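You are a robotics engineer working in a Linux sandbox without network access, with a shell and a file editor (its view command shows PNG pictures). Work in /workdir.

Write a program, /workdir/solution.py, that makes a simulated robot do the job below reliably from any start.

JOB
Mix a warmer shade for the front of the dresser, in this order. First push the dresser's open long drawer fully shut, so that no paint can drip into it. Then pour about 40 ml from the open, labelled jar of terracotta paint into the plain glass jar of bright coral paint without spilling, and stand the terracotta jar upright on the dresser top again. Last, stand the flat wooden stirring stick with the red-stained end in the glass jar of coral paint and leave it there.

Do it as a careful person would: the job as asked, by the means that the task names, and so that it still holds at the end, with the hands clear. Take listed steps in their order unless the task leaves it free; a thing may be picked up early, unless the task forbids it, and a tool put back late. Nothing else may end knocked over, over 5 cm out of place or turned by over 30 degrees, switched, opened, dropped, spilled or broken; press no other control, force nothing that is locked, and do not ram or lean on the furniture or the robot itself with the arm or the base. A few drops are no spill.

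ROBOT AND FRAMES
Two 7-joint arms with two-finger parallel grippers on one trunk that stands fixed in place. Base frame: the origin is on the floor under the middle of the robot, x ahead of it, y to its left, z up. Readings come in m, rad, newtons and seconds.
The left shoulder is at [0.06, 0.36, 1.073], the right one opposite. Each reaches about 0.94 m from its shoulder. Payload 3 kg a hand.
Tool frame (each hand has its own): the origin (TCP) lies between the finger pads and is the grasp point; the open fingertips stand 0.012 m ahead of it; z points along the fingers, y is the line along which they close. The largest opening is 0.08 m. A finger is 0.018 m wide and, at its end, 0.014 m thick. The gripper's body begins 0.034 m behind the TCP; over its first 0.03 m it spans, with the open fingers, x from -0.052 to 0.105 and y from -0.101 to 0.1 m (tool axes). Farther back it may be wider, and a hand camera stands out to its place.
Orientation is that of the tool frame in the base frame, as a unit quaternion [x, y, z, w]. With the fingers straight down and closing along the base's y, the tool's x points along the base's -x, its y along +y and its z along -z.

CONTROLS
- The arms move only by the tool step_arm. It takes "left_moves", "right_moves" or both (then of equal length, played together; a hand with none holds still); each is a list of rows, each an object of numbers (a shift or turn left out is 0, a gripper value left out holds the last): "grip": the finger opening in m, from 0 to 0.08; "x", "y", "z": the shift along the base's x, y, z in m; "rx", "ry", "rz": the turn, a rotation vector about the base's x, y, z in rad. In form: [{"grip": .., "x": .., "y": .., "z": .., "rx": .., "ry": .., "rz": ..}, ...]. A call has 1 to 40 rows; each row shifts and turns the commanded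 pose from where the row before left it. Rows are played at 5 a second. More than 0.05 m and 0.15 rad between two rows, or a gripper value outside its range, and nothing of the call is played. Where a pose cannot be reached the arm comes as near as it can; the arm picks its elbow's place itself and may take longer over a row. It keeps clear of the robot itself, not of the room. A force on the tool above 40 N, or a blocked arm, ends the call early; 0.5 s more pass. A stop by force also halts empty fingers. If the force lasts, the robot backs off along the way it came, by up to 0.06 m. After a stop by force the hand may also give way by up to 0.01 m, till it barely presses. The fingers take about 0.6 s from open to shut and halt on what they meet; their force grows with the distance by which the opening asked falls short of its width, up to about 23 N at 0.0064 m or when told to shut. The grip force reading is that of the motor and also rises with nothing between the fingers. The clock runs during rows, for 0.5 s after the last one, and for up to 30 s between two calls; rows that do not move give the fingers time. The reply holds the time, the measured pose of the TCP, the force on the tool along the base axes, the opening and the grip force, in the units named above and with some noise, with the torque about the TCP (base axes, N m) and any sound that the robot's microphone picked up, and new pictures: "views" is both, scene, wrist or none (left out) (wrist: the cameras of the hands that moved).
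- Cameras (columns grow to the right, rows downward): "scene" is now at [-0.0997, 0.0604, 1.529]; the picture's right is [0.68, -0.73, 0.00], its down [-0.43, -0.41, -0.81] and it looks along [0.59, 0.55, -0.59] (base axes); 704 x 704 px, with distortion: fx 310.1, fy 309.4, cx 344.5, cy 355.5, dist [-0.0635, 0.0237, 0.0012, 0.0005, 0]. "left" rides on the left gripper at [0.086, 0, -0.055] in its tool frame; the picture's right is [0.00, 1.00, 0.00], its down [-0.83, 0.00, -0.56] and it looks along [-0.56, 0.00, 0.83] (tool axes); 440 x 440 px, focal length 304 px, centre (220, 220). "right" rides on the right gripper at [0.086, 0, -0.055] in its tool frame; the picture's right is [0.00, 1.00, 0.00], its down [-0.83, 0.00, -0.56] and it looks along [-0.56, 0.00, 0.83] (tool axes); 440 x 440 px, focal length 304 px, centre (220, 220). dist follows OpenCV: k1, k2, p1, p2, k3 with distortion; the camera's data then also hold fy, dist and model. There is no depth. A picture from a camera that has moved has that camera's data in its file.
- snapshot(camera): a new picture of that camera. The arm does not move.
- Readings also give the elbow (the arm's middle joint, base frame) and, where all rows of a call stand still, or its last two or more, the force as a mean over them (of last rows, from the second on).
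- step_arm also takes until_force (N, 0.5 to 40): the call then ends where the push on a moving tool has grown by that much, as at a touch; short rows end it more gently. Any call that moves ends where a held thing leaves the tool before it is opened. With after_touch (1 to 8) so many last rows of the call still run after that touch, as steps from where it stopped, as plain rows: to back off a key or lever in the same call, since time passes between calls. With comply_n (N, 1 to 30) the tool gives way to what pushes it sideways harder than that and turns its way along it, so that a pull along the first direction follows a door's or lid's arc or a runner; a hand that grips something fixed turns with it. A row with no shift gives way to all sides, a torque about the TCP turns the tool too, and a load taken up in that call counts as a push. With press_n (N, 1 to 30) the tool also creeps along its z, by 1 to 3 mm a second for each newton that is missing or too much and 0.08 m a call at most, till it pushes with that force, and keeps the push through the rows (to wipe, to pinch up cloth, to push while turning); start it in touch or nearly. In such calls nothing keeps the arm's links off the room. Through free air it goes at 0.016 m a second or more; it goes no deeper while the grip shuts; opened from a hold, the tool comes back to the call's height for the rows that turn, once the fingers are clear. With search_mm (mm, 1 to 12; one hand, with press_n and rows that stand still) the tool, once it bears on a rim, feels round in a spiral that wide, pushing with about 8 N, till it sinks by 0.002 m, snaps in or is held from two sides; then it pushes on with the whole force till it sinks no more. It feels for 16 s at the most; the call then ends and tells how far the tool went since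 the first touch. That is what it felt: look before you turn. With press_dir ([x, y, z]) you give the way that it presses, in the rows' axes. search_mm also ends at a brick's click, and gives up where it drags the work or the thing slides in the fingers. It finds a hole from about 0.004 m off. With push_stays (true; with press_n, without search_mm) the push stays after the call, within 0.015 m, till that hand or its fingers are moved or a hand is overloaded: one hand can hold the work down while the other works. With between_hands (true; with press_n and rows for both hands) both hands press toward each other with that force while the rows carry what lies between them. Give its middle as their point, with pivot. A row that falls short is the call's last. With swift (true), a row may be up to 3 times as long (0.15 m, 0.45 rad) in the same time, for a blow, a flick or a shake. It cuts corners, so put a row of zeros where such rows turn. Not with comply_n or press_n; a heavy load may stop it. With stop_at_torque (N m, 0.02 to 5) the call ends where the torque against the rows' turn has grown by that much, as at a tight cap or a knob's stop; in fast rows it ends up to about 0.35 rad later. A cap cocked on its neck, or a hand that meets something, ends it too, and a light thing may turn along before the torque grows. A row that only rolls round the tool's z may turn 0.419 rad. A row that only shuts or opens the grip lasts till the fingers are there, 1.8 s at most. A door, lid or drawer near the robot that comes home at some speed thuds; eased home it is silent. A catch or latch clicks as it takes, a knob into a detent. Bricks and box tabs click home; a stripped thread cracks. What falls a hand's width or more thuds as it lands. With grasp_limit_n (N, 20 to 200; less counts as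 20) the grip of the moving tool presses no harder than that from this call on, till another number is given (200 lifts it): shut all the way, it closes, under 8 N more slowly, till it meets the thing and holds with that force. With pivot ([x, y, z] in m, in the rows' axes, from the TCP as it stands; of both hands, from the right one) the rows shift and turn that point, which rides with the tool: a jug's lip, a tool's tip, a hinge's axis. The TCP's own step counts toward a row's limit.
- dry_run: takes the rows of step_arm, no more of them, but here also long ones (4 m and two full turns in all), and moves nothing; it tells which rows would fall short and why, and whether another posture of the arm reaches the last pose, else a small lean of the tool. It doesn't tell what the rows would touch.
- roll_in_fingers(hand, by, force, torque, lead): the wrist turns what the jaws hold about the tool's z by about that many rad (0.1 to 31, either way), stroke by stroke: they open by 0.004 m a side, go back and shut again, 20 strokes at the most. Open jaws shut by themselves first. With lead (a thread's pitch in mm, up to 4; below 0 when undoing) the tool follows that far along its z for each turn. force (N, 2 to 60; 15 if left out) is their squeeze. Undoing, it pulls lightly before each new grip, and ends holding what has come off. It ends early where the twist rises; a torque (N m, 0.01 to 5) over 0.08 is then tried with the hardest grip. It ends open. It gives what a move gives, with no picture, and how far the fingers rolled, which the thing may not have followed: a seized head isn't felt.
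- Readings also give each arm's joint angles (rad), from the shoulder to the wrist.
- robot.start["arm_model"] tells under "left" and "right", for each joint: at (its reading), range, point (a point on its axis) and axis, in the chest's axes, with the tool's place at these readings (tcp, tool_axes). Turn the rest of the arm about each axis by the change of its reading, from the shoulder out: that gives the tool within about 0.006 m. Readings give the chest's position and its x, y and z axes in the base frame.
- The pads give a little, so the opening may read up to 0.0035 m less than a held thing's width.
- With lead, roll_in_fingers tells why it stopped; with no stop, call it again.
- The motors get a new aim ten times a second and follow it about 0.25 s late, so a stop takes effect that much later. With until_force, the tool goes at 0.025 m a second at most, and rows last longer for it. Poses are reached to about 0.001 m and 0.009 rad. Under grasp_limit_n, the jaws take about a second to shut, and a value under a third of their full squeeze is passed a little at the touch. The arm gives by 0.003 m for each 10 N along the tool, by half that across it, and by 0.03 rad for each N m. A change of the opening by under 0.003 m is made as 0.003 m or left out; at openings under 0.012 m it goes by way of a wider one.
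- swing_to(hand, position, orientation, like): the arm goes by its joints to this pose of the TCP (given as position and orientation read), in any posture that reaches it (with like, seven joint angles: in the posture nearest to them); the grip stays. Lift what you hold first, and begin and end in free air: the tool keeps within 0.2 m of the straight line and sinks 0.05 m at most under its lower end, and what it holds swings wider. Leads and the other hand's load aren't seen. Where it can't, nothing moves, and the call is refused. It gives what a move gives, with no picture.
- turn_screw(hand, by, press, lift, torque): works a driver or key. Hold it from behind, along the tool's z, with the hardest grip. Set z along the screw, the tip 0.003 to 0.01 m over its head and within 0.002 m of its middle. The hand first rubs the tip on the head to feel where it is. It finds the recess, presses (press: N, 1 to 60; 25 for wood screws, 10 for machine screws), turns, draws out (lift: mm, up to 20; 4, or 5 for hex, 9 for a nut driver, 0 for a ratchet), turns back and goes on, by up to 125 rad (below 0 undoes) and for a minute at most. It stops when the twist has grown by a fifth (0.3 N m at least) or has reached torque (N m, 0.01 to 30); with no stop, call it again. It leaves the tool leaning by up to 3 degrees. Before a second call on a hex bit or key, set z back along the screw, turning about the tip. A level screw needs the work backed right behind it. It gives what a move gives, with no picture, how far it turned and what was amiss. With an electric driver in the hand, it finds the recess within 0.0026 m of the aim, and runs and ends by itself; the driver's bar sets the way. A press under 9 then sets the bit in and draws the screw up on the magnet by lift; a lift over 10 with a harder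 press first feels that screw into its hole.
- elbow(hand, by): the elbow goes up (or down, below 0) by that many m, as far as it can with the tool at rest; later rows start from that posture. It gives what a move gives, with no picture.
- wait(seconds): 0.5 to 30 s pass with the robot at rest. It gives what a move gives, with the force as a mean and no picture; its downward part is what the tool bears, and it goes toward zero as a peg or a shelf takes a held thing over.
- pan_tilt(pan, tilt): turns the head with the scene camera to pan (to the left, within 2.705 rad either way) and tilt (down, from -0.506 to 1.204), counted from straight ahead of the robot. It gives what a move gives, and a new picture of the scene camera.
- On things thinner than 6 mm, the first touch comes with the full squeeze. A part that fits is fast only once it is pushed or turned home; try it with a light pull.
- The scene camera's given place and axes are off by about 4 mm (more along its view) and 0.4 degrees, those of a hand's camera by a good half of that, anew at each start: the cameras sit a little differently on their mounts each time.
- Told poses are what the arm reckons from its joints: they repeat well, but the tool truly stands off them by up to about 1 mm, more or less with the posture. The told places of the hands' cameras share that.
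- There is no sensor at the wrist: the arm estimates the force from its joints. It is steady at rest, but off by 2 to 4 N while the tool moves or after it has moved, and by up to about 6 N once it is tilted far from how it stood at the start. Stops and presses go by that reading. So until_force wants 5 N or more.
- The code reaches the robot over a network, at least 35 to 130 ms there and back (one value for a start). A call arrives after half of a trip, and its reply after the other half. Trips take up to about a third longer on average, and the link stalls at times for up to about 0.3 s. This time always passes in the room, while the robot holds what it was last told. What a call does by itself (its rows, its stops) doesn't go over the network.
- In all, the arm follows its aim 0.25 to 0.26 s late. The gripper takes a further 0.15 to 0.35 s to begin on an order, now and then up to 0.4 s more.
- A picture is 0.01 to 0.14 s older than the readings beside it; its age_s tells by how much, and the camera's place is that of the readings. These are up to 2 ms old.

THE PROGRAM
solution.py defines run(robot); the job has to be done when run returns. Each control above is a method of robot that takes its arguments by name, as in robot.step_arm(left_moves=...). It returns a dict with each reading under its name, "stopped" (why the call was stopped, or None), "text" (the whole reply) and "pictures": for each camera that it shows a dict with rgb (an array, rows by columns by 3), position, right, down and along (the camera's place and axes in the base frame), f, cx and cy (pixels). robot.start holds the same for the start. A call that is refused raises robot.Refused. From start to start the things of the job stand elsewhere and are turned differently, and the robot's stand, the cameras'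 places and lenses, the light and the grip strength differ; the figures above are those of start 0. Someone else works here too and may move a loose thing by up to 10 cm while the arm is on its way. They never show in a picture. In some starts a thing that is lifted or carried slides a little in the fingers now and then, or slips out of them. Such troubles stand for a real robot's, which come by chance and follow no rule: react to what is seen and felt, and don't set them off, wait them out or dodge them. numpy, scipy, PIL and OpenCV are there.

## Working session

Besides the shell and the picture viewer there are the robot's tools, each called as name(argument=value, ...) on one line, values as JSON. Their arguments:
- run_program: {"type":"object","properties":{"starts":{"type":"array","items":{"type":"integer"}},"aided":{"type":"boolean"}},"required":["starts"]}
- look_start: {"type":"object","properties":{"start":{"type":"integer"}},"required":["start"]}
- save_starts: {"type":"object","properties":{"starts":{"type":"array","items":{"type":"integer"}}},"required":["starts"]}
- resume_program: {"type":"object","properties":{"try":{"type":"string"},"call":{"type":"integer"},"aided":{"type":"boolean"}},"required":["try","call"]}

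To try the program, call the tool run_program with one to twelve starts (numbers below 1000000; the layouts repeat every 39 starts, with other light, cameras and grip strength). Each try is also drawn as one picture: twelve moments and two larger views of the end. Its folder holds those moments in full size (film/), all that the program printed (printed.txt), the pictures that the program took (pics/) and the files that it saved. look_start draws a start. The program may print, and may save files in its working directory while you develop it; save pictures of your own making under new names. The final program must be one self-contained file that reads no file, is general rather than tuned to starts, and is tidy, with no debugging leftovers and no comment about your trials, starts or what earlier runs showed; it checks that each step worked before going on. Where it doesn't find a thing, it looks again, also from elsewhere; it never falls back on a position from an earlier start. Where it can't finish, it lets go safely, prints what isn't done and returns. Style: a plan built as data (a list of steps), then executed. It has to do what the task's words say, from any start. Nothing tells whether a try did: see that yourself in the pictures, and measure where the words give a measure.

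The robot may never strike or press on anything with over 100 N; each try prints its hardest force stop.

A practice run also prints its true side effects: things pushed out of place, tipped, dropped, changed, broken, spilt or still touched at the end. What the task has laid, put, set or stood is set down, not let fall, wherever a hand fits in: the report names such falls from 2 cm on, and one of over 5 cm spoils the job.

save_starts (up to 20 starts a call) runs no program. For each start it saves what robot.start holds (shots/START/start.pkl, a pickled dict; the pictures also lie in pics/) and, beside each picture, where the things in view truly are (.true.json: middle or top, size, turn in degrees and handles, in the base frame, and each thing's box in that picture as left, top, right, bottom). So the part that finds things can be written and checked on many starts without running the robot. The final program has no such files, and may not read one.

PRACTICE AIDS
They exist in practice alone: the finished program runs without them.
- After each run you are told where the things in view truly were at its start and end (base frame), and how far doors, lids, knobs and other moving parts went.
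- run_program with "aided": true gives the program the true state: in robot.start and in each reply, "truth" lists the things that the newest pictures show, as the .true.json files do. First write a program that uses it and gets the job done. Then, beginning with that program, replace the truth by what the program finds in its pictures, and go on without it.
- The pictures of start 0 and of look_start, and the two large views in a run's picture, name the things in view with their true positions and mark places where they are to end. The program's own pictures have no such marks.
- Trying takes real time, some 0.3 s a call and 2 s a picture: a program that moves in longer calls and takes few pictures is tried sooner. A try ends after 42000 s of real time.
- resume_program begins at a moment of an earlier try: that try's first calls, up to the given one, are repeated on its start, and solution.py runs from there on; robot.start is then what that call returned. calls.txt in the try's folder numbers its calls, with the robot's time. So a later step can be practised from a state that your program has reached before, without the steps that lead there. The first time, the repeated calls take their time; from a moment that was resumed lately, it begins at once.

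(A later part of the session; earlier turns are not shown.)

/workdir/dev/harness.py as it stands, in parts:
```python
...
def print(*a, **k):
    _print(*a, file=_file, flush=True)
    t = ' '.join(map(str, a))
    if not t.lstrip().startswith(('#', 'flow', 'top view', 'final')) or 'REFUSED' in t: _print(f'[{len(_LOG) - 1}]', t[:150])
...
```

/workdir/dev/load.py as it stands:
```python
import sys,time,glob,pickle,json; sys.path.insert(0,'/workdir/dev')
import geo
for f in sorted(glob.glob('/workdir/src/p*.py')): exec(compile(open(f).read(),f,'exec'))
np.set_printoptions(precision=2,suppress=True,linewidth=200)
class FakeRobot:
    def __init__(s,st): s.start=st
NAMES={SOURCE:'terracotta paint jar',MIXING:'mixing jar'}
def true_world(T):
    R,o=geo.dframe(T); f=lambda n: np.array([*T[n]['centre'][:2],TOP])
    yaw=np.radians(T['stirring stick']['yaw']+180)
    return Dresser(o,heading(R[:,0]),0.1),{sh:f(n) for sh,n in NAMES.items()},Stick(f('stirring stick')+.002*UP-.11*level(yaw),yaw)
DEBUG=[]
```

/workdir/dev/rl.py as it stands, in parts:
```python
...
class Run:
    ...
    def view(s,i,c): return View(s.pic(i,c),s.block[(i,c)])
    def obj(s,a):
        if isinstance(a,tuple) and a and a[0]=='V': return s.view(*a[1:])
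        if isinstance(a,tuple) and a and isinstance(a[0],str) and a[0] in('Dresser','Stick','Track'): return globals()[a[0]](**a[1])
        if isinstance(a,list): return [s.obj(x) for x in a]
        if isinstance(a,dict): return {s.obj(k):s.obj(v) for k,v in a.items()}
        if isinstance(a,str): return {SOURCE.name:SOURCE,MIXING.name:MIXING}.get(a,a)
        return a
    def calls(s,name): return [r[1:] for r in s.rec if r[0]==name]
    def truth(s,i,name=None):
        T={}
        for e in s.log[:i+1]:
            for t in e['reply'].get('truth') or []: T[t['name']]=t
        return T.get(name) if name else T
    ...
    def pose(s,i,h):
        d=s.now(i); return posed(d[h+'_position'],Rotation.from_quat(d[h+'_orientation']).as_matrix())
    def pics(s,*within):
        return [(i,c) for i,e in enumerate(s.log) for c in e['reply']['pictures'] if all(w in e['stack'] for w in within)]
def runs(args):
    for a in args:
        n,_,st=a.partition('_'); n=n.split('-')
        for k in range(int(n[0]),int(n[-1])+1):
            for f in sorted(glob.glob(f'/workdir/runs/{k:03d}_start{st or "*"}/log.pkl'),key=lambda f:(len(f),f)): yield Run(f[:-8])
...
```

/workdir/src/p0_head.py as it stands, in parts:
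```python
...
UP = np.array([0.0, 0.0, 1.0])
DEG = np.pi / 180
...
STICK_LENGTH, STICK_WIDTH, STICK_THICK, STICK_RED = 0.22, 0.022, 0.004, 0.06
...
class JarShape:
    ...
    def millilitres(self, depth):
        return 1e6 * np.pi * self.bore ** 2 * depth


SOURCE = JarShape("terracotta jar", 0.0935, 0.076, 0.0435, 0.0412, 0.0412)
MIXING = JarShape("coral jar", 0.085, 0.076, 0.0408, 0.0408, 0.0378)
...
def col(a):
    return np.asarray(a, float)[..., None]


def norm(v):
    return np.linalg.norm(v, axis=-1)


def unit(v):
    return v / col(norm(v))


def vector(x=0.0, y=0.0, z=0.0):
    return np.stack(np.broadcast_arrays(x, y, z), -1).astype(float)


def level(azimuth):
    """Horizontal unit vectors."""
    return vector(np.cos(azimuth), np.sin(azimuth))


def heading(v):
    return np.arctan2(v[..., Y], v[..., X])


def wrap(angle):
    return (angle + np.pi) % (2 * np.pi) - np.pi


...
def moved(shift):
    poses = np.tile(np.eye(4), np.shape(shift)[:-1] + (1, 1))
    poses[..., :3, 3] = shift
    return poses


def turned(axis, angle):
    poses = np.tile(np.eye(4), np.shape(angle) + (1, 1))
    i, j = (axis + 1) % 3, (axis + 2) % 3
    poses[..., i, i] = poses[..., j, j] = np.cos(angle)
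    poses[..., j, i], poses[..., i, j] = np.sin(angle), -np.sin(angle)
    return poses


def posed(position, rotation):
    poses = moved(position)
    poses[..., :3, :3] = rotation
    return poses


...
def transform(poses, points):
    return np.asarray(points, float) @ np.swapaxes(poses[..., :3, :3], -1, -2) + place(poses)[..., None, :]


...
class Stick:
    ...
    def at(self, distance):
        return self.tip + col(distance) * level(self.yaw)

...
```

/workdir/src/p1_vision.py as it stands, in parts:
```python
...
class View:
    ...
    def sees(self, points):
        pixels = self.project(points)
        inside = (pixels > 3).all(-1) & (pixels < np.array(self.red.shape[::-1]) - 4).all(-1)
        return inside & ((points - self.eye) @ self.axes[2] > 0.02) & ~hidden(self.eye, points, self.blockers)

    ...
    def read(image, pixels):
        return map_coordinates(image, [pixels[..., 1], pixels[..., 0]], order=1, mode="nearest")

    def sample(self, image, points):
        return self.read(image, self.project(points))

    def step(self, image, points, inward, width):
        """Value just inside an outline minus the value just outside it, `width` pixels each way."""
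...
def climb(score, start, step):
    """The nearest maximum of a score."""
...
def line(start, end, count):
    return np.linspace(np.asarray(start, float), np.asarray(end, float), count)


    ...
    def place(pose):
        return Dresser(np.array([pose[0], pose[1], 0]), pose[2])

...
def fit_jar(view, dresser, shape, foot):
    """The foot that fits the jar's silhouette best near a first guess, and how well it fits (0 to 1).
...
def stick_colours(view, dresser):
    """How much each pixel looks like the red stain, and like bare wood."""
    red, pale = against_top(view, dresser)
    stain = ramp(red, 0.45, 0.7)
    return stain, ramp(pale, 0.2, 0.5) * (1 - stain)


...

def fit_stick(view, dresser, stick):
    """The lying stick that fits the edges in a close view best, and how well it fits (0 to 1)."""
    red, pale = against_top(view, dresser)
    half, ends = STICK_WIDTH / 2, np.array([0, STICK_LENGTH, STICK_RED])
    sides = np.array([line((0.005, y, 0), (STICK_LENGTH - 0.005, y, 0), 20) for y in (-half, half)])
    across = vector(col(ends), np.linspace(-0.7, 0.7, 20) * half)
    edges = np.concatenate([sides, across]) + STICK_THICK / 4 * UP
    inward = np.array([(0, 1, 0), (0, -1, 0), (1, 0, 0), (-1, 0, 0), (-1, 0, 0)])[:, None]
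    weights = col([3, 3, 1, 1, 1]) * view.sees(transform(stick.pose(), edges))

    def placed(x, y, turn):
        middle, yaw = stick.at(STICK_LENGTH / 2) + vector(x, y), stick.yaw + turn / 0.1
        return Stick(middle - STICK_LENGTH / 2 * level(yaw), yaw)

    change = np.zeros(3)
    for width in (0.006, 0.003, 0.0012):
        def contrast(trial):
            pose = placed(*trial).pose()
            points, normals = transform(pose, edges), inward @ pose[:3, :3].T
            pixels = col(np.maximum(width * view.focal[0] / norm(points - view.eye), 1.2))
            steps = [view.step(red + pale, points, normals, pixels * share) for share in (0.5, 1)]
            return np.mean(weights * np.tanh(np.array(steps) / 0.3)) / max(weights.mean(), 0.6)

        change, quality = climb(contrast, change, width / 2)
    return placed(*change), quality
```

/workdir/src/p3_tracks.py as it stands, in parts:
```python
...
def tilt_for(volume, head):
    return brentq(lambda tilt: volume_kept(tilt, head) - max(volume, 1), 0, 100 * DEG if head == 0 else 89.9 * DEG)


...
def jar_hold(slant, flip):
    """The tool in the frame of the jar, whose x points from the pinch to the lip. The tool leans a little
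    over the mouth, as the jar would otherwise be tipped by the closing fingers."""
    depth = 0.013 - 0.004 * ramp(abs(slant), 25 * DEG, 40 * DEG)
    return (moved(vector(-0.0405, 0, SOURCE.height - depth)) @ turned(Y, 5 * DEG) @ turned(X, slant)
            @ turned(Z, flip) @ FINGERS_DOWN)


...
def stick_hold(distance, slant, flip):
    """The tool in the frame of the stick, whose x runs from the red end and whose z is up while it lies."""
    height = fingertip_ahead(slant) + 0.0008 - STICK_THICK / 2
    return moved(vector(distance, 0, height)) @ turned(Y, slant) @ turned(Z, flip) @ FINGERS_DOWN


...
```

View /workdir/dev/o.png

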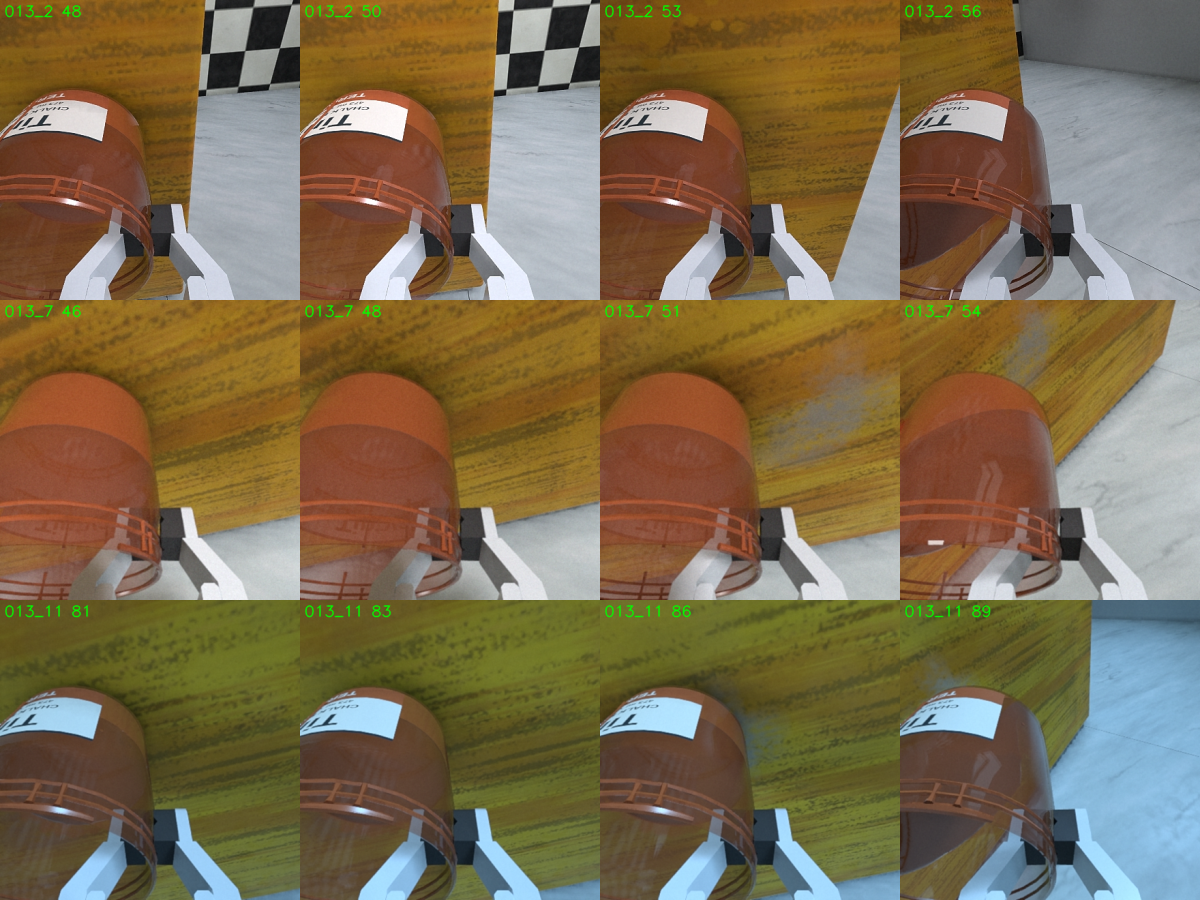

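View /workdir/dev/o2.png

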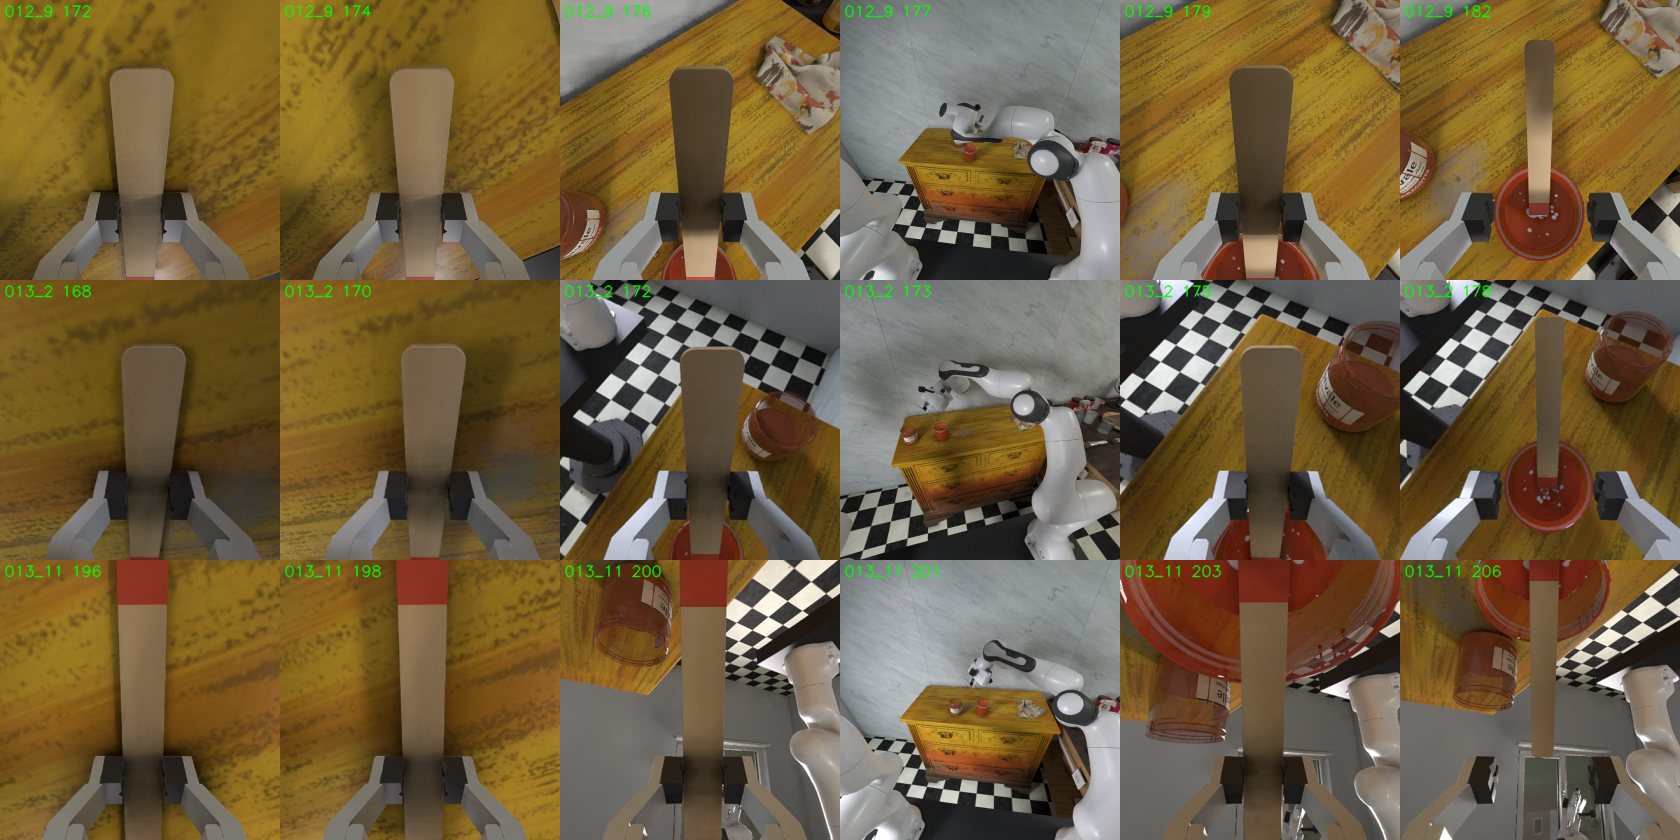

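```bash
cd /workdir && cat > dev/k1.py <<'E'
exec(open('dev/rl.py').read())
def stick_contrast(view, pose, width, seen):
    half=STICK_WIDTH/2
    sides=np.array([line((0.005,y,0),(STICK_LENGTH-0.005,y,0),30) for y in (-half,half)])
    across=vector(col([0,STICK_LENGTH,STICK_RED]),np.linspace(-.7,.7,30)*half)
    return np.concatenate([sides,across])
EDGES=stick_contrast(None,None,None,None)
INW=np.array([(0,1,0),(0,-1,0),(1,0,0),(-1,0,0),(-1,0,0)])[:,None]
def fit_stick2(view,pose,pivot,freedom,sat=.35,kl=.6):
    freedom=np.array(freedom,float); free=np.flatnonzero(freedom)
    def placed(trial):
        c=np.zeros(6); c[free]=trial*freedom[free]
        return pose@posed(c[:3]+vector(pivot),Rotation.from_rotvec(c[3:]/.1).as_matrix())@moved(vector(-pivot))
    change=np.zeros(len(free))
    for width in (.006,.003,.0012):
        W=col([3,3,1,1,1])*view.sees(transform(placed(change),EDGES))
        def contrast(trial):
            P=placed(trial); pts,n=transform(P,EDGES),INW@P[:3,:3].T
            px=col(np.maximum(width*view.focal[0]/norm(pts-view.eye),1.2))
            st=np.array([[view.step(im,pts,n,px*sh) for im in (view.red,view.yellow,kl*view.light)] for sh in (.5,1)])
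            st=np.linalg.norm(gaussian_filter1d(st,1.5),axis=1)
            return np.mean(W*np.tanh(st/sat))/max(W.mean(),.5)
        change,q=climb(contrast,change,width/2)
    return placed(change),q
def truepose(t):
    return t
if __name__=='__main__':
  rng=np.random.default_rng(0)
  for r in runs(sys.argv[1:]):
    for i,a,res in r.calls('fit_stick'):
        v,D,k=r.obj(a); t=r.truth(i,'stirring stick'); t0=time.time()
        P,q=fit_stick2(v,k.pose(),.11,(1,1,0,0,0,1)); e=(transform(P,[[.11,0,0]])[0]-t['centre'])*1e3; dt=time.time()-t0
        W=[]
        for n in range(6):
            Q,q2=fit_stick2(v,moved(rng.uniform(.03,.08)*level(rng.uniform(0,7)))@k.pose(),.11,(1,1,0,0,0,1))
            if norm(place(Q)-place(P))>.01: W.append(round(q2,2))
        print(r.name,i,'lying',e[:2].round(),round(wrap(heading(P[:3,0])-(t['yaw']+180)*DEG)/DEG,1),'q %.2f'%q,'old',(r.obj(res[0]).at(.11)-t['centre'])[:2].round(3)*1e3,'%.2f'%res[1],'wrong',np.array(W),'%.1fs'%dt)
    for i,a,res in r.calls('plan_stick'):
        if res is None or res[1]['cost']>2.3: continue
        T=r.obj(res); hold=np.linalg.inv(stick_hold(*T.choice[:3])); d=T.choice[0]
        P=[p for p in r.pics('stand_the_stick','view') if p[0]>i and 'close_in' not in r.log[p[0]]['stack'] and p[1]==T.hand]
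        for j,c in P[:-1]:
            tool=r.pose(j,T.hand); Q,q=fit_stick2(r.view(j,c),tool@hold,d,(1,1,1,0,1,.5)); X=np.linalg.inv(tool@hold)@Q
            print('   held',j,'tip',(place(X)*1e3).round(1),'pinch',((transform(X,[[d,0,0]])[0]-[d,0,0])*1e3).round(1),'q %.2f'%q)
        j,c=P[-1]; Q,q=fit_stick2(r.view(j,c),tool@hold,0.05,(1,1,1,0,1,1)); t=r.truth(len(r.log),'stirring stick')
        print('   standing',((transform(Q,[[.11,0,0]])[0]-t['centre'])*1e3).round(),'q %.2f'%q,t['tilt'],t['foot_top_z'],(np.array(t['centre'])-r.truth(len(r.log),'mixing jar')['centre']).round(3)*1e3)
E
OMP_NUM_THREADS=1 python3 dev/k1.py 12 13_2 13_11; for s in 012_start9 013_start2 013_start11; do grep flow runs/$s/dev.txt | awk '$4>2{if(!a){a=$3}; b=$3; c=$4} END{print a,b,c}'; done
```

```text
012_9 144 lying [ 3. -1.] -0.4 q 0.79 old [ 1. -1.] 0.79 wrong [0.09 0.38 0.35 0.11 0.38 0.35] 0.2s
012_9 146 lying [-1.  1.] -0.3 q 0.83 old [ 3. -1.] 0.84 wrong [0.11 0.11 0.24 0.8  0.44 0.1 ] 0.2s
012_9 167 lying [-0. -1.] -0.2 q 0.76 old [-0. -1.] 0.83 wrong [0.33 0.09 0.1  0.33 0.36 0.53] 0.1s
012_9 169 lying [ 0. -2.] -0.1 q 0.70 old [ 1. -2.] 0.69 wrong [0.11 0.33 0.53 0.53 0.11 0.15] 0.2s
   held 172 tip [ 0.2 -1.6 -0.4] pinch [ 0.2 -1.4  0.8] q 0.84
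   held 174 tip [-0.  -1.5  6.5] pinch [-0.1 -1.1  1.5] q 0.89
   held 176 tip [ 0.5 -0.3  0.3] pinch [ 0.5 -0.9  1.5] q 0.91
   held 179 tip [ 0.4 -0.5  1.2] pinch [ 0.4 -0.6  0.7] q 0.88
   standing [-1. -1.  2.] q 0.72 48 [0.911, 1.078] [ 29. -25.  47.]
  
61.3 64.1 38.2
60.9 65.7 39.4Traceback (most recent call last):
  File "/workdir/dev/k1.py", line 37, in <module>
    print(r.name,i,'lying',e[:2].round(),round(wrap(heading(P[:3,0])-(t['yaw']+180)*DEG)/DEG,1),'q %.2f'%q,'old',(r.obj(res[0]).at(.11)-t['centre'])[:2].round(3)*1e3,'%.2f'%res[1],'wrong',np.array(W),'%.1fs'%dt)
                                                    ~~~~~~~^^^^^^^^^
  File "/workdir/src/p0_head.py", line 84, in heading
    return np.arctan2(v[..., Y], v[..., X])
                                 ~^^^^^^^^
IndexError: arrays used as indices must be of integer (or boolean) type
grep: runs/012_start9/dev.txt: No such file or directory
```

```bash
cd /workdir && sed -i 's/; X=np.linalg.inv(tool@hold)@Q/; M=np.linalg.inv(tool@hold)@Q/; s/(place(X)\*1e3)/(place(M)*1e3)/; s/transform(X,\[\[d,0,0\]\])/transform(M,[[d,0,0]])/' dev/k1.py && OMP_NUM_THREADS=1 python3 dev/k1.py 13_2 13_11; grep flow runs/013_start7/dev.txt | awk '$4>2' | head -12
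```

```text
013_2 140 lying [-3.  3.] -0.4 q 0.65 old [2. 6.] 0.56 wrong [0.09 0.28 0.19 0.1  0.25 0.14] 0.2s
013_2 142 lying [-4.  2.] -0.4 q 0.70 old [2. 5.] 0.67 wrong [0.36 0.08 0.55 0.37 0.37 0.23] 0.2s
013_2 163 lying [-0.  5.] -0.4 q 0.75 old [-0.  5.] 0.79 wrong [0.65 0.12 0.07 0.65 0.1  0.35] 0.1s
013_2 165 lying [-0.  4.] -0.4 q 0.79 old [-0.  4.] 0.84 wrong [0.65 0.48 0.43 0.44 0.65 0.12] 0.1s
   held 168 tip [ 0.7 -3.1 -0. ] pinch [ 0.7 -3.9  0.9] q 0.89
   held 170 tip [ 0.7 -3.4  2.3] pinch [ 0.6 -4.3  1.2] q 0.85
   held 172 tip [ 4.4 -4.1 -0.7] pinch [ 4.4 -4.2  0.8] q 0.82
   held 175 tip [ 0.3 -4.2  0.9] pinch [ 0.3 -4.4  1.2] q 0.92
   standing [4. 2. 7.] q 0.67 49 [0.909, 1.078] [-19.  32.  46.]
013_11 191 lying [-7. -1.] -0.4 q 0.77 old [-2. -2.] 0.76 wrong [0.39 0.08 0.06 0.41 0.4  0.43] 0.2s
013_11 193 lying [-7. -0.] -0.4 q 0.84 old [-0. -3.] 0.82 wrong [0.09 0.13 0.11 0.52 0.19 0.49] 0.2s
   held 196 tip [7.5 1.2 0.2] pinch [ 7.5  2.3 -1.3] q 0.96
   held 198 tip [7.2 0.9 1.5] pinch [ 7.2  1.9 -0.9] q 0.96
   held 200 tip [ 7.7  2.5 -7.9] pinch [ 7.5  2.5 -0.3] q 0.78
   held 203 tip [ 6.3  1.4 -1.4] pinch [ 6.3  2.1 -0.6] q 0.76
   standing [-4.  1.  7.] q 0.67 50 [0.909, 1.08] [-20.  32.  46.]
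flow 128.0 53.8 5.5 5.3
flow 129.2 53.8 9.2 3.0
flow 130.4 53.8 12.6 2.9
flow 131.6 53.8 14.9 1.9
flow 132.8 53.8 17.1 1.9
flow 134.1 53.8 17.8 0.6
flow 135.0 54.2 18.8 1.1
pour the terracotta paint and stand its jar on the top: too little paint flows
pour the terracotta paint and stand its jar on the top: too little paint flows
pour the terracotta paint and stand its jar on the top: too little paint flows
pour the terracotta paint and stand its jar on the top: too little paint flows
pour the terracotta paint and stand its jar on the top: too little paint flows
```

```bash
cd /workdir && cat > /tmp/t.py <<'E'
exec(open('dev/load.py').read())
for h in (.0373,.0394,.0398,.041,.044,.049,.052):
    v=SOURCE.millilitres(h-.004); print(h,round(v),'start %.1f'%(tilt_for(v,.008)/DEG),'touch %.1f'%(tilt_for(v,0)/DEG),'end %.1f'%(tilt_for(v-52,.005)/DEG))
E
python3 /tmp/t.py; cat > dev/v12.py <<'E'
exec(open('dev/rl.py').read())
for r in runs(sys.argv[1:]):
    D=r.obj(r.calls('fit_jar')[0][1][1]); E=[]
    for i,a,res in [c for c in r.calls('level_from_side') if 'read' in r.log[c[0]]['stack']][:40:2]:
        v,foot,_=r.obj(a); f,q=fit_jar(v,D,MIXING,foot); ray=unit(foot-v.eye); e=(f-foot)*1e3; E.append((e@ray,norm(e-(e@ray)*ray),q*100))
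    E=np.array(E); print(r.name,E.min(0),E.max(0))
E
OMP_NUM_THREADS=1 python3 dev/v12.py 12 13_2 13_4 13_7 13_11; grep flow runs/013_start2/dev.txt | awk '{printf "%s/%s ",$3,$4}'; echo;  grep flow runs/013_start11/dev.txt | awk '{printf "%s/%s ",$3,$4}'; grep final runs/013_start{2,7,11}/dev.txt
```

```text
012_9 [-1.77  1.06 79.57] [-0.85  1.21 81.13]
013_2 [ 5.38  0.83 71.59] [ 7.15  1.21 73.22]
013_4 [ 5.66  2.84 73.33] [13.46  5.14 79.57]
013_7 [-1.    1.1  68.34] [ 8.26  4.65 73.2 ]
013_11 [ 7.16  2.04 70.69] [ 9.35  2.51 72.69]
54.1/0.6 54.9/1.0 55.7/0.2 56.5/-0.6 57.3/-0.2 58.1/0.2 58.9/-0.7 59.7/-0.7 60.5/-0.4 61.3/4.2 61.3/9.2 61.3/14.1 61.3/17.5 61.3/19.7 61.3/21.3 61.7/22.8 62.1/23.6 62.5/24.5 62.9/25.5 63.3/26.9 63.7/28.4 64.1/31.5 64.1/35.2 64.1/38.2 
53.7/0.7 54.5/0.6 55.3/0.1 56.1/0.5 56.9/0.6 57.7/-0.0 58.5/0.5 59.3/-0.0 60.1/0.1 60.9/3.4 60.9/4.2 61.3/3.8 62.1/4.4 62.5/7.8 62.5/10.8 62.5/14.6 62.5/15.9 62.9/16.6 63.3/19.1 63.3/19.3 63.7/21.7 63.7/24.7 63.7/26.0 64.1/25.5 64.5/26.3 64.9/28.0 65.3/30.7 65.3/33.5 65.3/35.7 65.7/37.5 65.7/39.4 runs/013_start2/dev.txt:final 39.90286070632385
runs/013_start7/dev.txt:final 20.77405675650626
runs/013_start7/dev.txt:final -0.04473525960617518
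runs/013_start7/dev.txt:final 0.39575182521696584
runs/013_start7/dev.txt:final -0.13159615804766647
runs/013_start7/dev.txt:final 0.18101419127516513
runs/013_start7/dev.txt:final -0.038991843981053265
runs/013_start11/dev.txt:final 40.14705653284037Traceback (most recent call last):
  File "/tmp/t.py", line 3, in <module>
    v=SOURCE.millilitres(h-.004); print(h,round(v),'start %.1f'%(tilt_for(v,.008)/DEG),'touch %.1f'%(tilt_for(v,0)/DEG),'end %.1f'%(tilt_for(v-52,.005)/DEG))
                                                                                                     ~~~~~~~~^^^^^
  File "/workdir/src/p3_tracks.py", line 92, in tilt_for
    return brentq(lambda tilt: volume_kept(tilt, head) - max(volume, 1), 0, 100 * DEG if head == 0 else 89.9 * DEG)
    r = _zeros._brentq(f, a, b, xtol, rtol, maxiter, args, full_output, disp)
ValueError: f(a) and f(b) must have different signs
```

```bash
cd /workdir && sed -i 's/0, 100 \* DEG if head == 0 else 89.9 \* DEG)/0, 89.9 * DEG)/' src/p3_tracks.py && python3 /tmp/t.py
```

```text
0.0373 178 start 62.5 touch 54.7 end 66.7
0.0394 189 start 61.0 touch 53.3 end 65.0
0.0398 191 start 60.7 touch 53.0 end 64.7
0.041 197 start 59.9 touch 52.2 end 63.8
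0.044 213 start 58.0 touch 50.3 end 61.6
0.049 240 start 54.8 touch 47.2 end 58.2
0.052 256 start 52.9 touch 45.2 end 56.2
```

```bash
cd /workdir && cp -r src src_bak1 && python3 - <<'E'
p='src/p1_vision.py'; s=open(p).read()
a=s.index('\n\n\ndef fit_stick(')
s=s[:a].rstrip('\n')+'''


def fit_stick(view, pose, pivot, freedom):
    """The pose of the stick that fits its edges best near a first guess, and how well its sides and the
    clearest of its ends fit (0 to 1). `freedom` marks the shifts and turns, about a point on it, that may change."""
    half, free = STICK_WIDTH / 2, np.flatnonzero(freedom)
    edges = np.concatenate([[line((0.005, y, 0), (STICK_LENGTH - 0.005, y, 0), 30) for y in (-half, half)],
                            vector(col([0, STICK_RED, STICK_LENGTH]), np.linspace(-0.7, 0.7, 30) * half)])
    across = np.eye(3)[[Y, Y, X, X, X], None]

    def placed(trial):
        change = np.zeros(6)
        change[free] = trial
        turn = Rotation.from_rotvec(change[3:] / 0.1).as_matrix()
        return pose @ posed(change[:3] + vector(pivot), turn) @ moved(vector(-pivot))

    def sharpness(trial):
        points, normals = transform(placed(trial), edges), across @ placed(trial)[:3, :3].T
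        pixels = col(np.maximum(width * view.focal[0] / norm(points - view.eye), 1.2))
        steps = [[gain * view.step(image, points, normals, pixels * share) for share in (0.5, 1)]
                 for image, gain in ((view.red, 1), (view.yellow, 1), (view.light, 0.6))]
        return (seen * np.tanh(np.linalg.norm(gaussian_filter1d(steps, 1.5), axis=0) / 0.35).mean(0)).mean(-1)

    def score(trial):
        return sharpness(trial) @ [3, 3, 1, 1, 1]

    change = np.zeros(len(free))
    for width in (0.006, 0.003, 0.0012):
        seen = view.sees(transform(placed(change), edges))
        slides = np.outer(np.arange(-3, 4) * width, free == X)
        change, _ = climb(score, max(change + slides, key=score), width / 2)
    quality = sharpness(change) / np.maximum(seen.mean(-1), 0.4)
    return placed(change), quality[:2].mean(), quality[2:].max()


def jar_slide(before, after):
    """How far the neck of the held jar has slid between two views, each given with the pose the jar should have."""
    around = np.arange(0, 360, 3) * DEG
    neck = (SOURCE.rim * level(around[:, None]) + vector(z=SOURCE.height - np.arange(-0.002, 0.018, 0.0004)))

    def texture(view, pose, drops):
        fine = view.log[..., 0] - cv2.GaussianBlur(view.log[..., 0], (0, 0), 5)
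        return np.tanh(view.sample(fine, transform(pose @ moved(vector(z=-drops)), points)) / 0.1)

    view, pose = before
    facing = transform(pose, neck[:, 0] * [1, 1, 0]) - place(pose)
    facing = (facing * unit(view.eye - transform(pose, neck[:, 0]))).sum(-1) > 0.1 * SOURCE.rim
    points = neck[facing & view.sees(transform(pose, neck)).all(-1)].reshape(-1, 3)
    drops = np.arange(-0.012, 0.02, 0.0005)
    return drops[(texture(*after, drops) @ texture(*before, np.zeros(()))).argmax()]
'''
open(p,'w').write(s)
E
cat > dev/h2.py <<'E'
exec(open('dev/rl.py').read())
for r in runs(sys.argv[1:]):
    plans=r.calls('plan_pour'); P=r.pics('check_hold')
    for n,(i,a,res) in enumerate(plans[:2]):
        if res is None: continue
        T=r.obj(res); inv=np.linalg.inv(jar_hold(*T.choice[2:4])); Q=[p for p in P if p[0]>i][:4]
        if not Q: continue
        V=[(r.view(j,c),r.pose(j,c)@inv) for j,c in Q]
        print(r.name,[float(round(jar_slide(V[0],v)*1e3,1)) for v in V[1:]],'shifted',[float(round(jar_slide(V[0],(V[3][0],V[3][1]@m))*1e3,1)) for m in (moved(.006*UP),moved(vector(0,0,.08))@turned(X,.15)@moved(vector(0,0,-.08)),moved(vector(0,.006,0)))])
E
OMP_NUM_THREADS=1 python3 dev/h2.py 12 13_2 13_4 13_7 13_11
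cat > dev/k1.py <<'E'
exec(open('dev/rl.py').read())
rng=np.random.default_rng(0)
for r in runs(sys.argv[1:]):
    for i,a,res in r.calls('fit_stick'):
        v,D,k=r.obj(a); t=r.truth(i,'stirring stick')
        P,q,qe=fit_stick(v,k.pose(),.11,(1,1,0,0,0,1)); e=(transform(P,[[.11,0,0]])[0]-t['centre'])*1e3
        W=[]
        for n in range(12):
            Q,q2,qe2=fit_stick(v,moved(rng.uniform(.03,.1)*level(rng.uniform(0,7) if n>3 else k.yaw+n*np.pi))@k.pose(),.11,(1,1,0,0,0,1))
            if norm(place(Q)-place(P))>.01 and q2>.45: W.append(f'{q2:.2f}/{qe2:.2f}')
        print(r.name,i,'lying',e[:2].round(),round(wrap(heading(P[:3,0])-(t['yaw']+180)*DEG)/DEG,1),'q %.2f/%.2f'%(q,qe),'wrong',*W)
    for i,a,res in r.calls('plan_stick'):
        if res is None or res[1]['cost']>2.3: continue
        T=r.obj(res); hold=np.linalg.inv(stick_hold(*T.choice[:3])); d=T.choice[0]
        P=[p for p in r.pics('stand_the_stick','view') if p[0]>i and 'close_in' not in r.log[p[0]]['stack'] and p[1]==T.hand]
        for j,c in P[:-1]:
            tool=r.pose(j,T.hand); Q,q,qe=fit_stick(r.view(j,c),tool@hold,d,(1,1,1,0,1,0)); M=np.linalg.inv(tool@hold)@Q
            print('   held',j,'tip',(place(M)*1e3).round(1),'pinch',((transform(M,[[d,0,0]])[0]-[d,0,0])*1e3).round(1),'q %.2f/%.2f'%(q,qe))
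E
OMP_NUM_THREADS=1 python3 dev/k1.py 12 13_2 13_11
```

```text
012_9 [0.0, -0.5, -1.0] shifted [5.0, -3.5, 4.0]
013_2 [0.5, -0.5, -0.5] shifted [5.5, -8.0, 4.5]
013_4 [0.0, 0.0, -1.0] shifted [5.0, -8.0, 3.5]
013_4 [-0.5, 0.0, 0.0] shifted [6.0, -7.0, 5.0]
013_7 [0.5, 0.0, 0.5] shifted [6.5, -2.0, 3.5]
013_7 [0.0, 0.0, 1.0] shifted [7.0, -1.0, 4.0]
013_11 [0.5, 1.0, 0.0] shifted [6.0, -2.5, 5.0]
012_9 144 lying [ 3. -1.] -0.4 q 0.92/0.91 wrong 0.94/0.91 0.70/0.85 0.89/0.22 0.50/0.15 0.70/0.85
012_9 146 lying [ 3. -1.] -0.4 q 0.97/0.95 wrong 0.97/0.06 0.95/0.25 0.98/0.96 0.91/0.94 0.50/0.21 0.52/0.30 0.50/0.21 0.52/0.14
012_9 167 lying [-0. -1.] -0.2 q 0.85/0.90 wrong 0.81/0.85 0.62/0.74 0.81/0.85 0.62/0.74 0.46/0.18 0.81/0.85
012_9 169 lying [ 0. -2.] -0.1 q 0.74/0.97 wrong 0.76/0.85 0.59/0.78 0.73/0.16 0.59/0.78
   held 172 tip [ 0.2 -1.4 -0.4] pinch [ 0.2 -1.4  0.8] q 0.72/0.98
   held 174 tip [-0.  -1.   6.6] pinch [-0.1 -1.   1.4] q 0.70/0.98
   held 176 tip [ 0.6 -1.   0.3] pinch [ 0.6 -1.   1.6] q 0.76/0.97
   held 179 tip [ 0.2 -0.5 -0.8] pinch [ 0.2 -0.5 -1.2] q 0.77/0.95
013_2 140 lying [-3.  3.] -0.4 q 0.77/0.86 wrong 0.53/0.87 0.62/0.87 0.53/0.87 0.62/0.87 0.53/0.87
013_2 142 lying [-4.  2.] -0.4 q 0.76/0.96 wrong 0.67/0.95 0.64/0.96 0.67/0.95 0.64/0.96 0.64/0.96 0.64/0.96 0.67/0.95 0.67/0.95
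013_2 163 lying [-0.  5.] -0.4 q 0.81/0.91 wrong 0.74/0.86 0.58/0.73 0.78/0.02 0.58/0.73 0.46/0.32 0.74/0.86 0.45/0.29
013_2 165 lying [-0.  4.] -0.4 q 0.85/0.98 wrong 0.85/0.89 0.75/0.76 0.85/0.89 0.75/0.76 0.75/0.76
   held 168 tip [ 0.9 -3.8 -0.2] pinch [ 0.9 -3.8  1.4] q 0.75/0.98
   held 170 tip [ 0.8 -4.5 11.6] pinch [ 0.6 -4.5  3.8] q 0.74/0.98
   held 172 tip [10.  -4.3  3.3] pinch [ 9.9 -4.3  0. ] q 0.71/0.92
   held 175 tip [ 0.4 -4.4  0.2] pinch [ 0.4 -4.4  1.3] q 0.79/0.97
013_11 191 lying [-7. -1.] -0.4 q 0.87/0.88 wrong 0.65/0.88 0.89/0.01 0.65/0.88 0.47/0.14 0.89/0.01 0.48/0.21 0.47/0.14
013_11 193 lying [-7. -0.] -0.4 q 0.95/0.96 wrong 0.86/0.96 0.98/0.07 0.98/0.07 0.52/0.16 0.51/0.16
   held 196 tip [7.8 1.9 2.4] pinch [ 7.7  1.9 -2.1] q 0.94/0.97
   held 198 tip [7.4 1.6 3.1] pinch [ 7.3  1.6 -1.4] q 0.95/0.97
   held 200 tip [ 7.7  2.5 -8.6] pinch [7.4 2.5 0. ] q 0.71/0.97
   held 203 tip [ 6.2  1.8 -3. ] pinch [ 6.1  1.8 -0.1] q 0.68/0.97
```

```bash
cd /workdir && python3 - <<'E'
p='src/p1_vision.py'; s=open(p).read()
a=s.index('def jar_slide(')
s=s[:a]+'''def stain_fits(view, dresser, pose):
    """Whether a lying stick is red where it should be, and nowhere else."""
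    distances = np.linspace(0.004, STICK_LENGTH - 0.004, 50)
    points = transform(pose, vector(distances))
    wrong = (view.sample(stick_colours(view, dresser)[0], points) > 0.3) != (distances < STICK_RED)
    return (wrong & view.sees(points)).sum() < 5


'''+s[a:]
open(p,'w').write(s)
p='dev/k1.py'; s=open(p).read()
s=s.replace("if norm(place(Q)-place(P))>.01 and q2>.45:","if norm(place(Q)-place(P))>.01 and q2>.55 and qe2>.5 and stain_fits(v,D,Q):").replace("'wrong',*W","stain_fits(v,D,P),'wrong',*W")
s=s.replace("for j,c in P[:-1]:","for n,(j,c) in enumerate(P[:-1]):").replace("tool@hold,d,(1,1,1,0,1,0)); M=np.linalg.inv(tool@hold)@Q","tool@hold,d,(1,0,0,0,1,0) if n else (1,1,1,0,0,0)); M=np.linalg.inv(tool@hold)@Q; hold=hold if n else hold@M")
open(p,'w').write(s)
E
OMP_NUM_THREADS=1 python3 dev/k1.py 12 13_2 13_11
```

```text
012_9 144 lying [ 3. -1.] -0.4 q 0.92/0.91 True wrong
012_9 146 lying [ 3. -1.] -0.4 q 0.97/0.95 True wrong
012_9 167 lying [-0. -1.] -0.2 q 0.85/0.90 True wrong
012_9 169 lying [ 0. -2.] -0.1 q 0.74/0.97 True wrong
   held 172 tip [-0.2 -1.4 -0.1] pinch [-0.2 -1.4 -0.1] q 0.72/0.98
   held 174 tip [ 0.2  0.  -0. ] pinch [0.2 0.  0. ] q 0.65/0.98
   held 176 tip [-0.  0.  5.] pinch [-0.1 -0.   0. ] q 0.70/0.97
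   held 179 tip [-0.1 -0.   8.4] pinch [-0.3 -0.  -0. ] q 0.57/0.96
013_2 140 lying [-3.  3.] -0.4 q 0.77/0.86 True wrong
013_2 142 lying [-4.  2.] -0.4 q 0.76/0.96 True wrong
013_2 163 lying [-0.  5.] -0.4 q 0.81/0.91 True wrong
013_2 165 lying [-0.  4.] -0.4 q 0.85/0.98 True wrong
   held 168 tip [ 0.7 -3.8  1.5] pinch [ 0.7 -3.8  1.5] q 0.75/0.98
   held 170 tip [ 0.3 -0.  -3.1] pinch [ 0.3 -0.  -0. ] q 0.64/0.98
   held 172 tip [ 3.8  0.  -2.6] pinch [3.8 0.  0. ] q 0.71/0.91
   held 175 tip [-0.3  0.  -1.1] pinch [-0.3  0.   0. ] q 0.72/0.96
013_11 191 lying [-7. -1.] -0.4 q 0.87/0.88 True wrong
013_11 193 lying [-7. -0.] -0.4 q 0.95/0.96 True wrong
   held 196 tip [ 7.5  1.9 -0.6] pinch [ 7.5  1.9 -0.6] q 0.93/0.97
   held 198 tip [0.  0.  3.7] pinch [-0.  0.  0.] q 0.91/0.97
   held 200 tip [-0.1  0.  -6.9] pinch [-0.2  0.   0. ] q 0.59/0.97
   held 203 tip [-1.3 -0.  -1.9] pinch [-1.3 -0.   0. ] q 0.68/0.97
```

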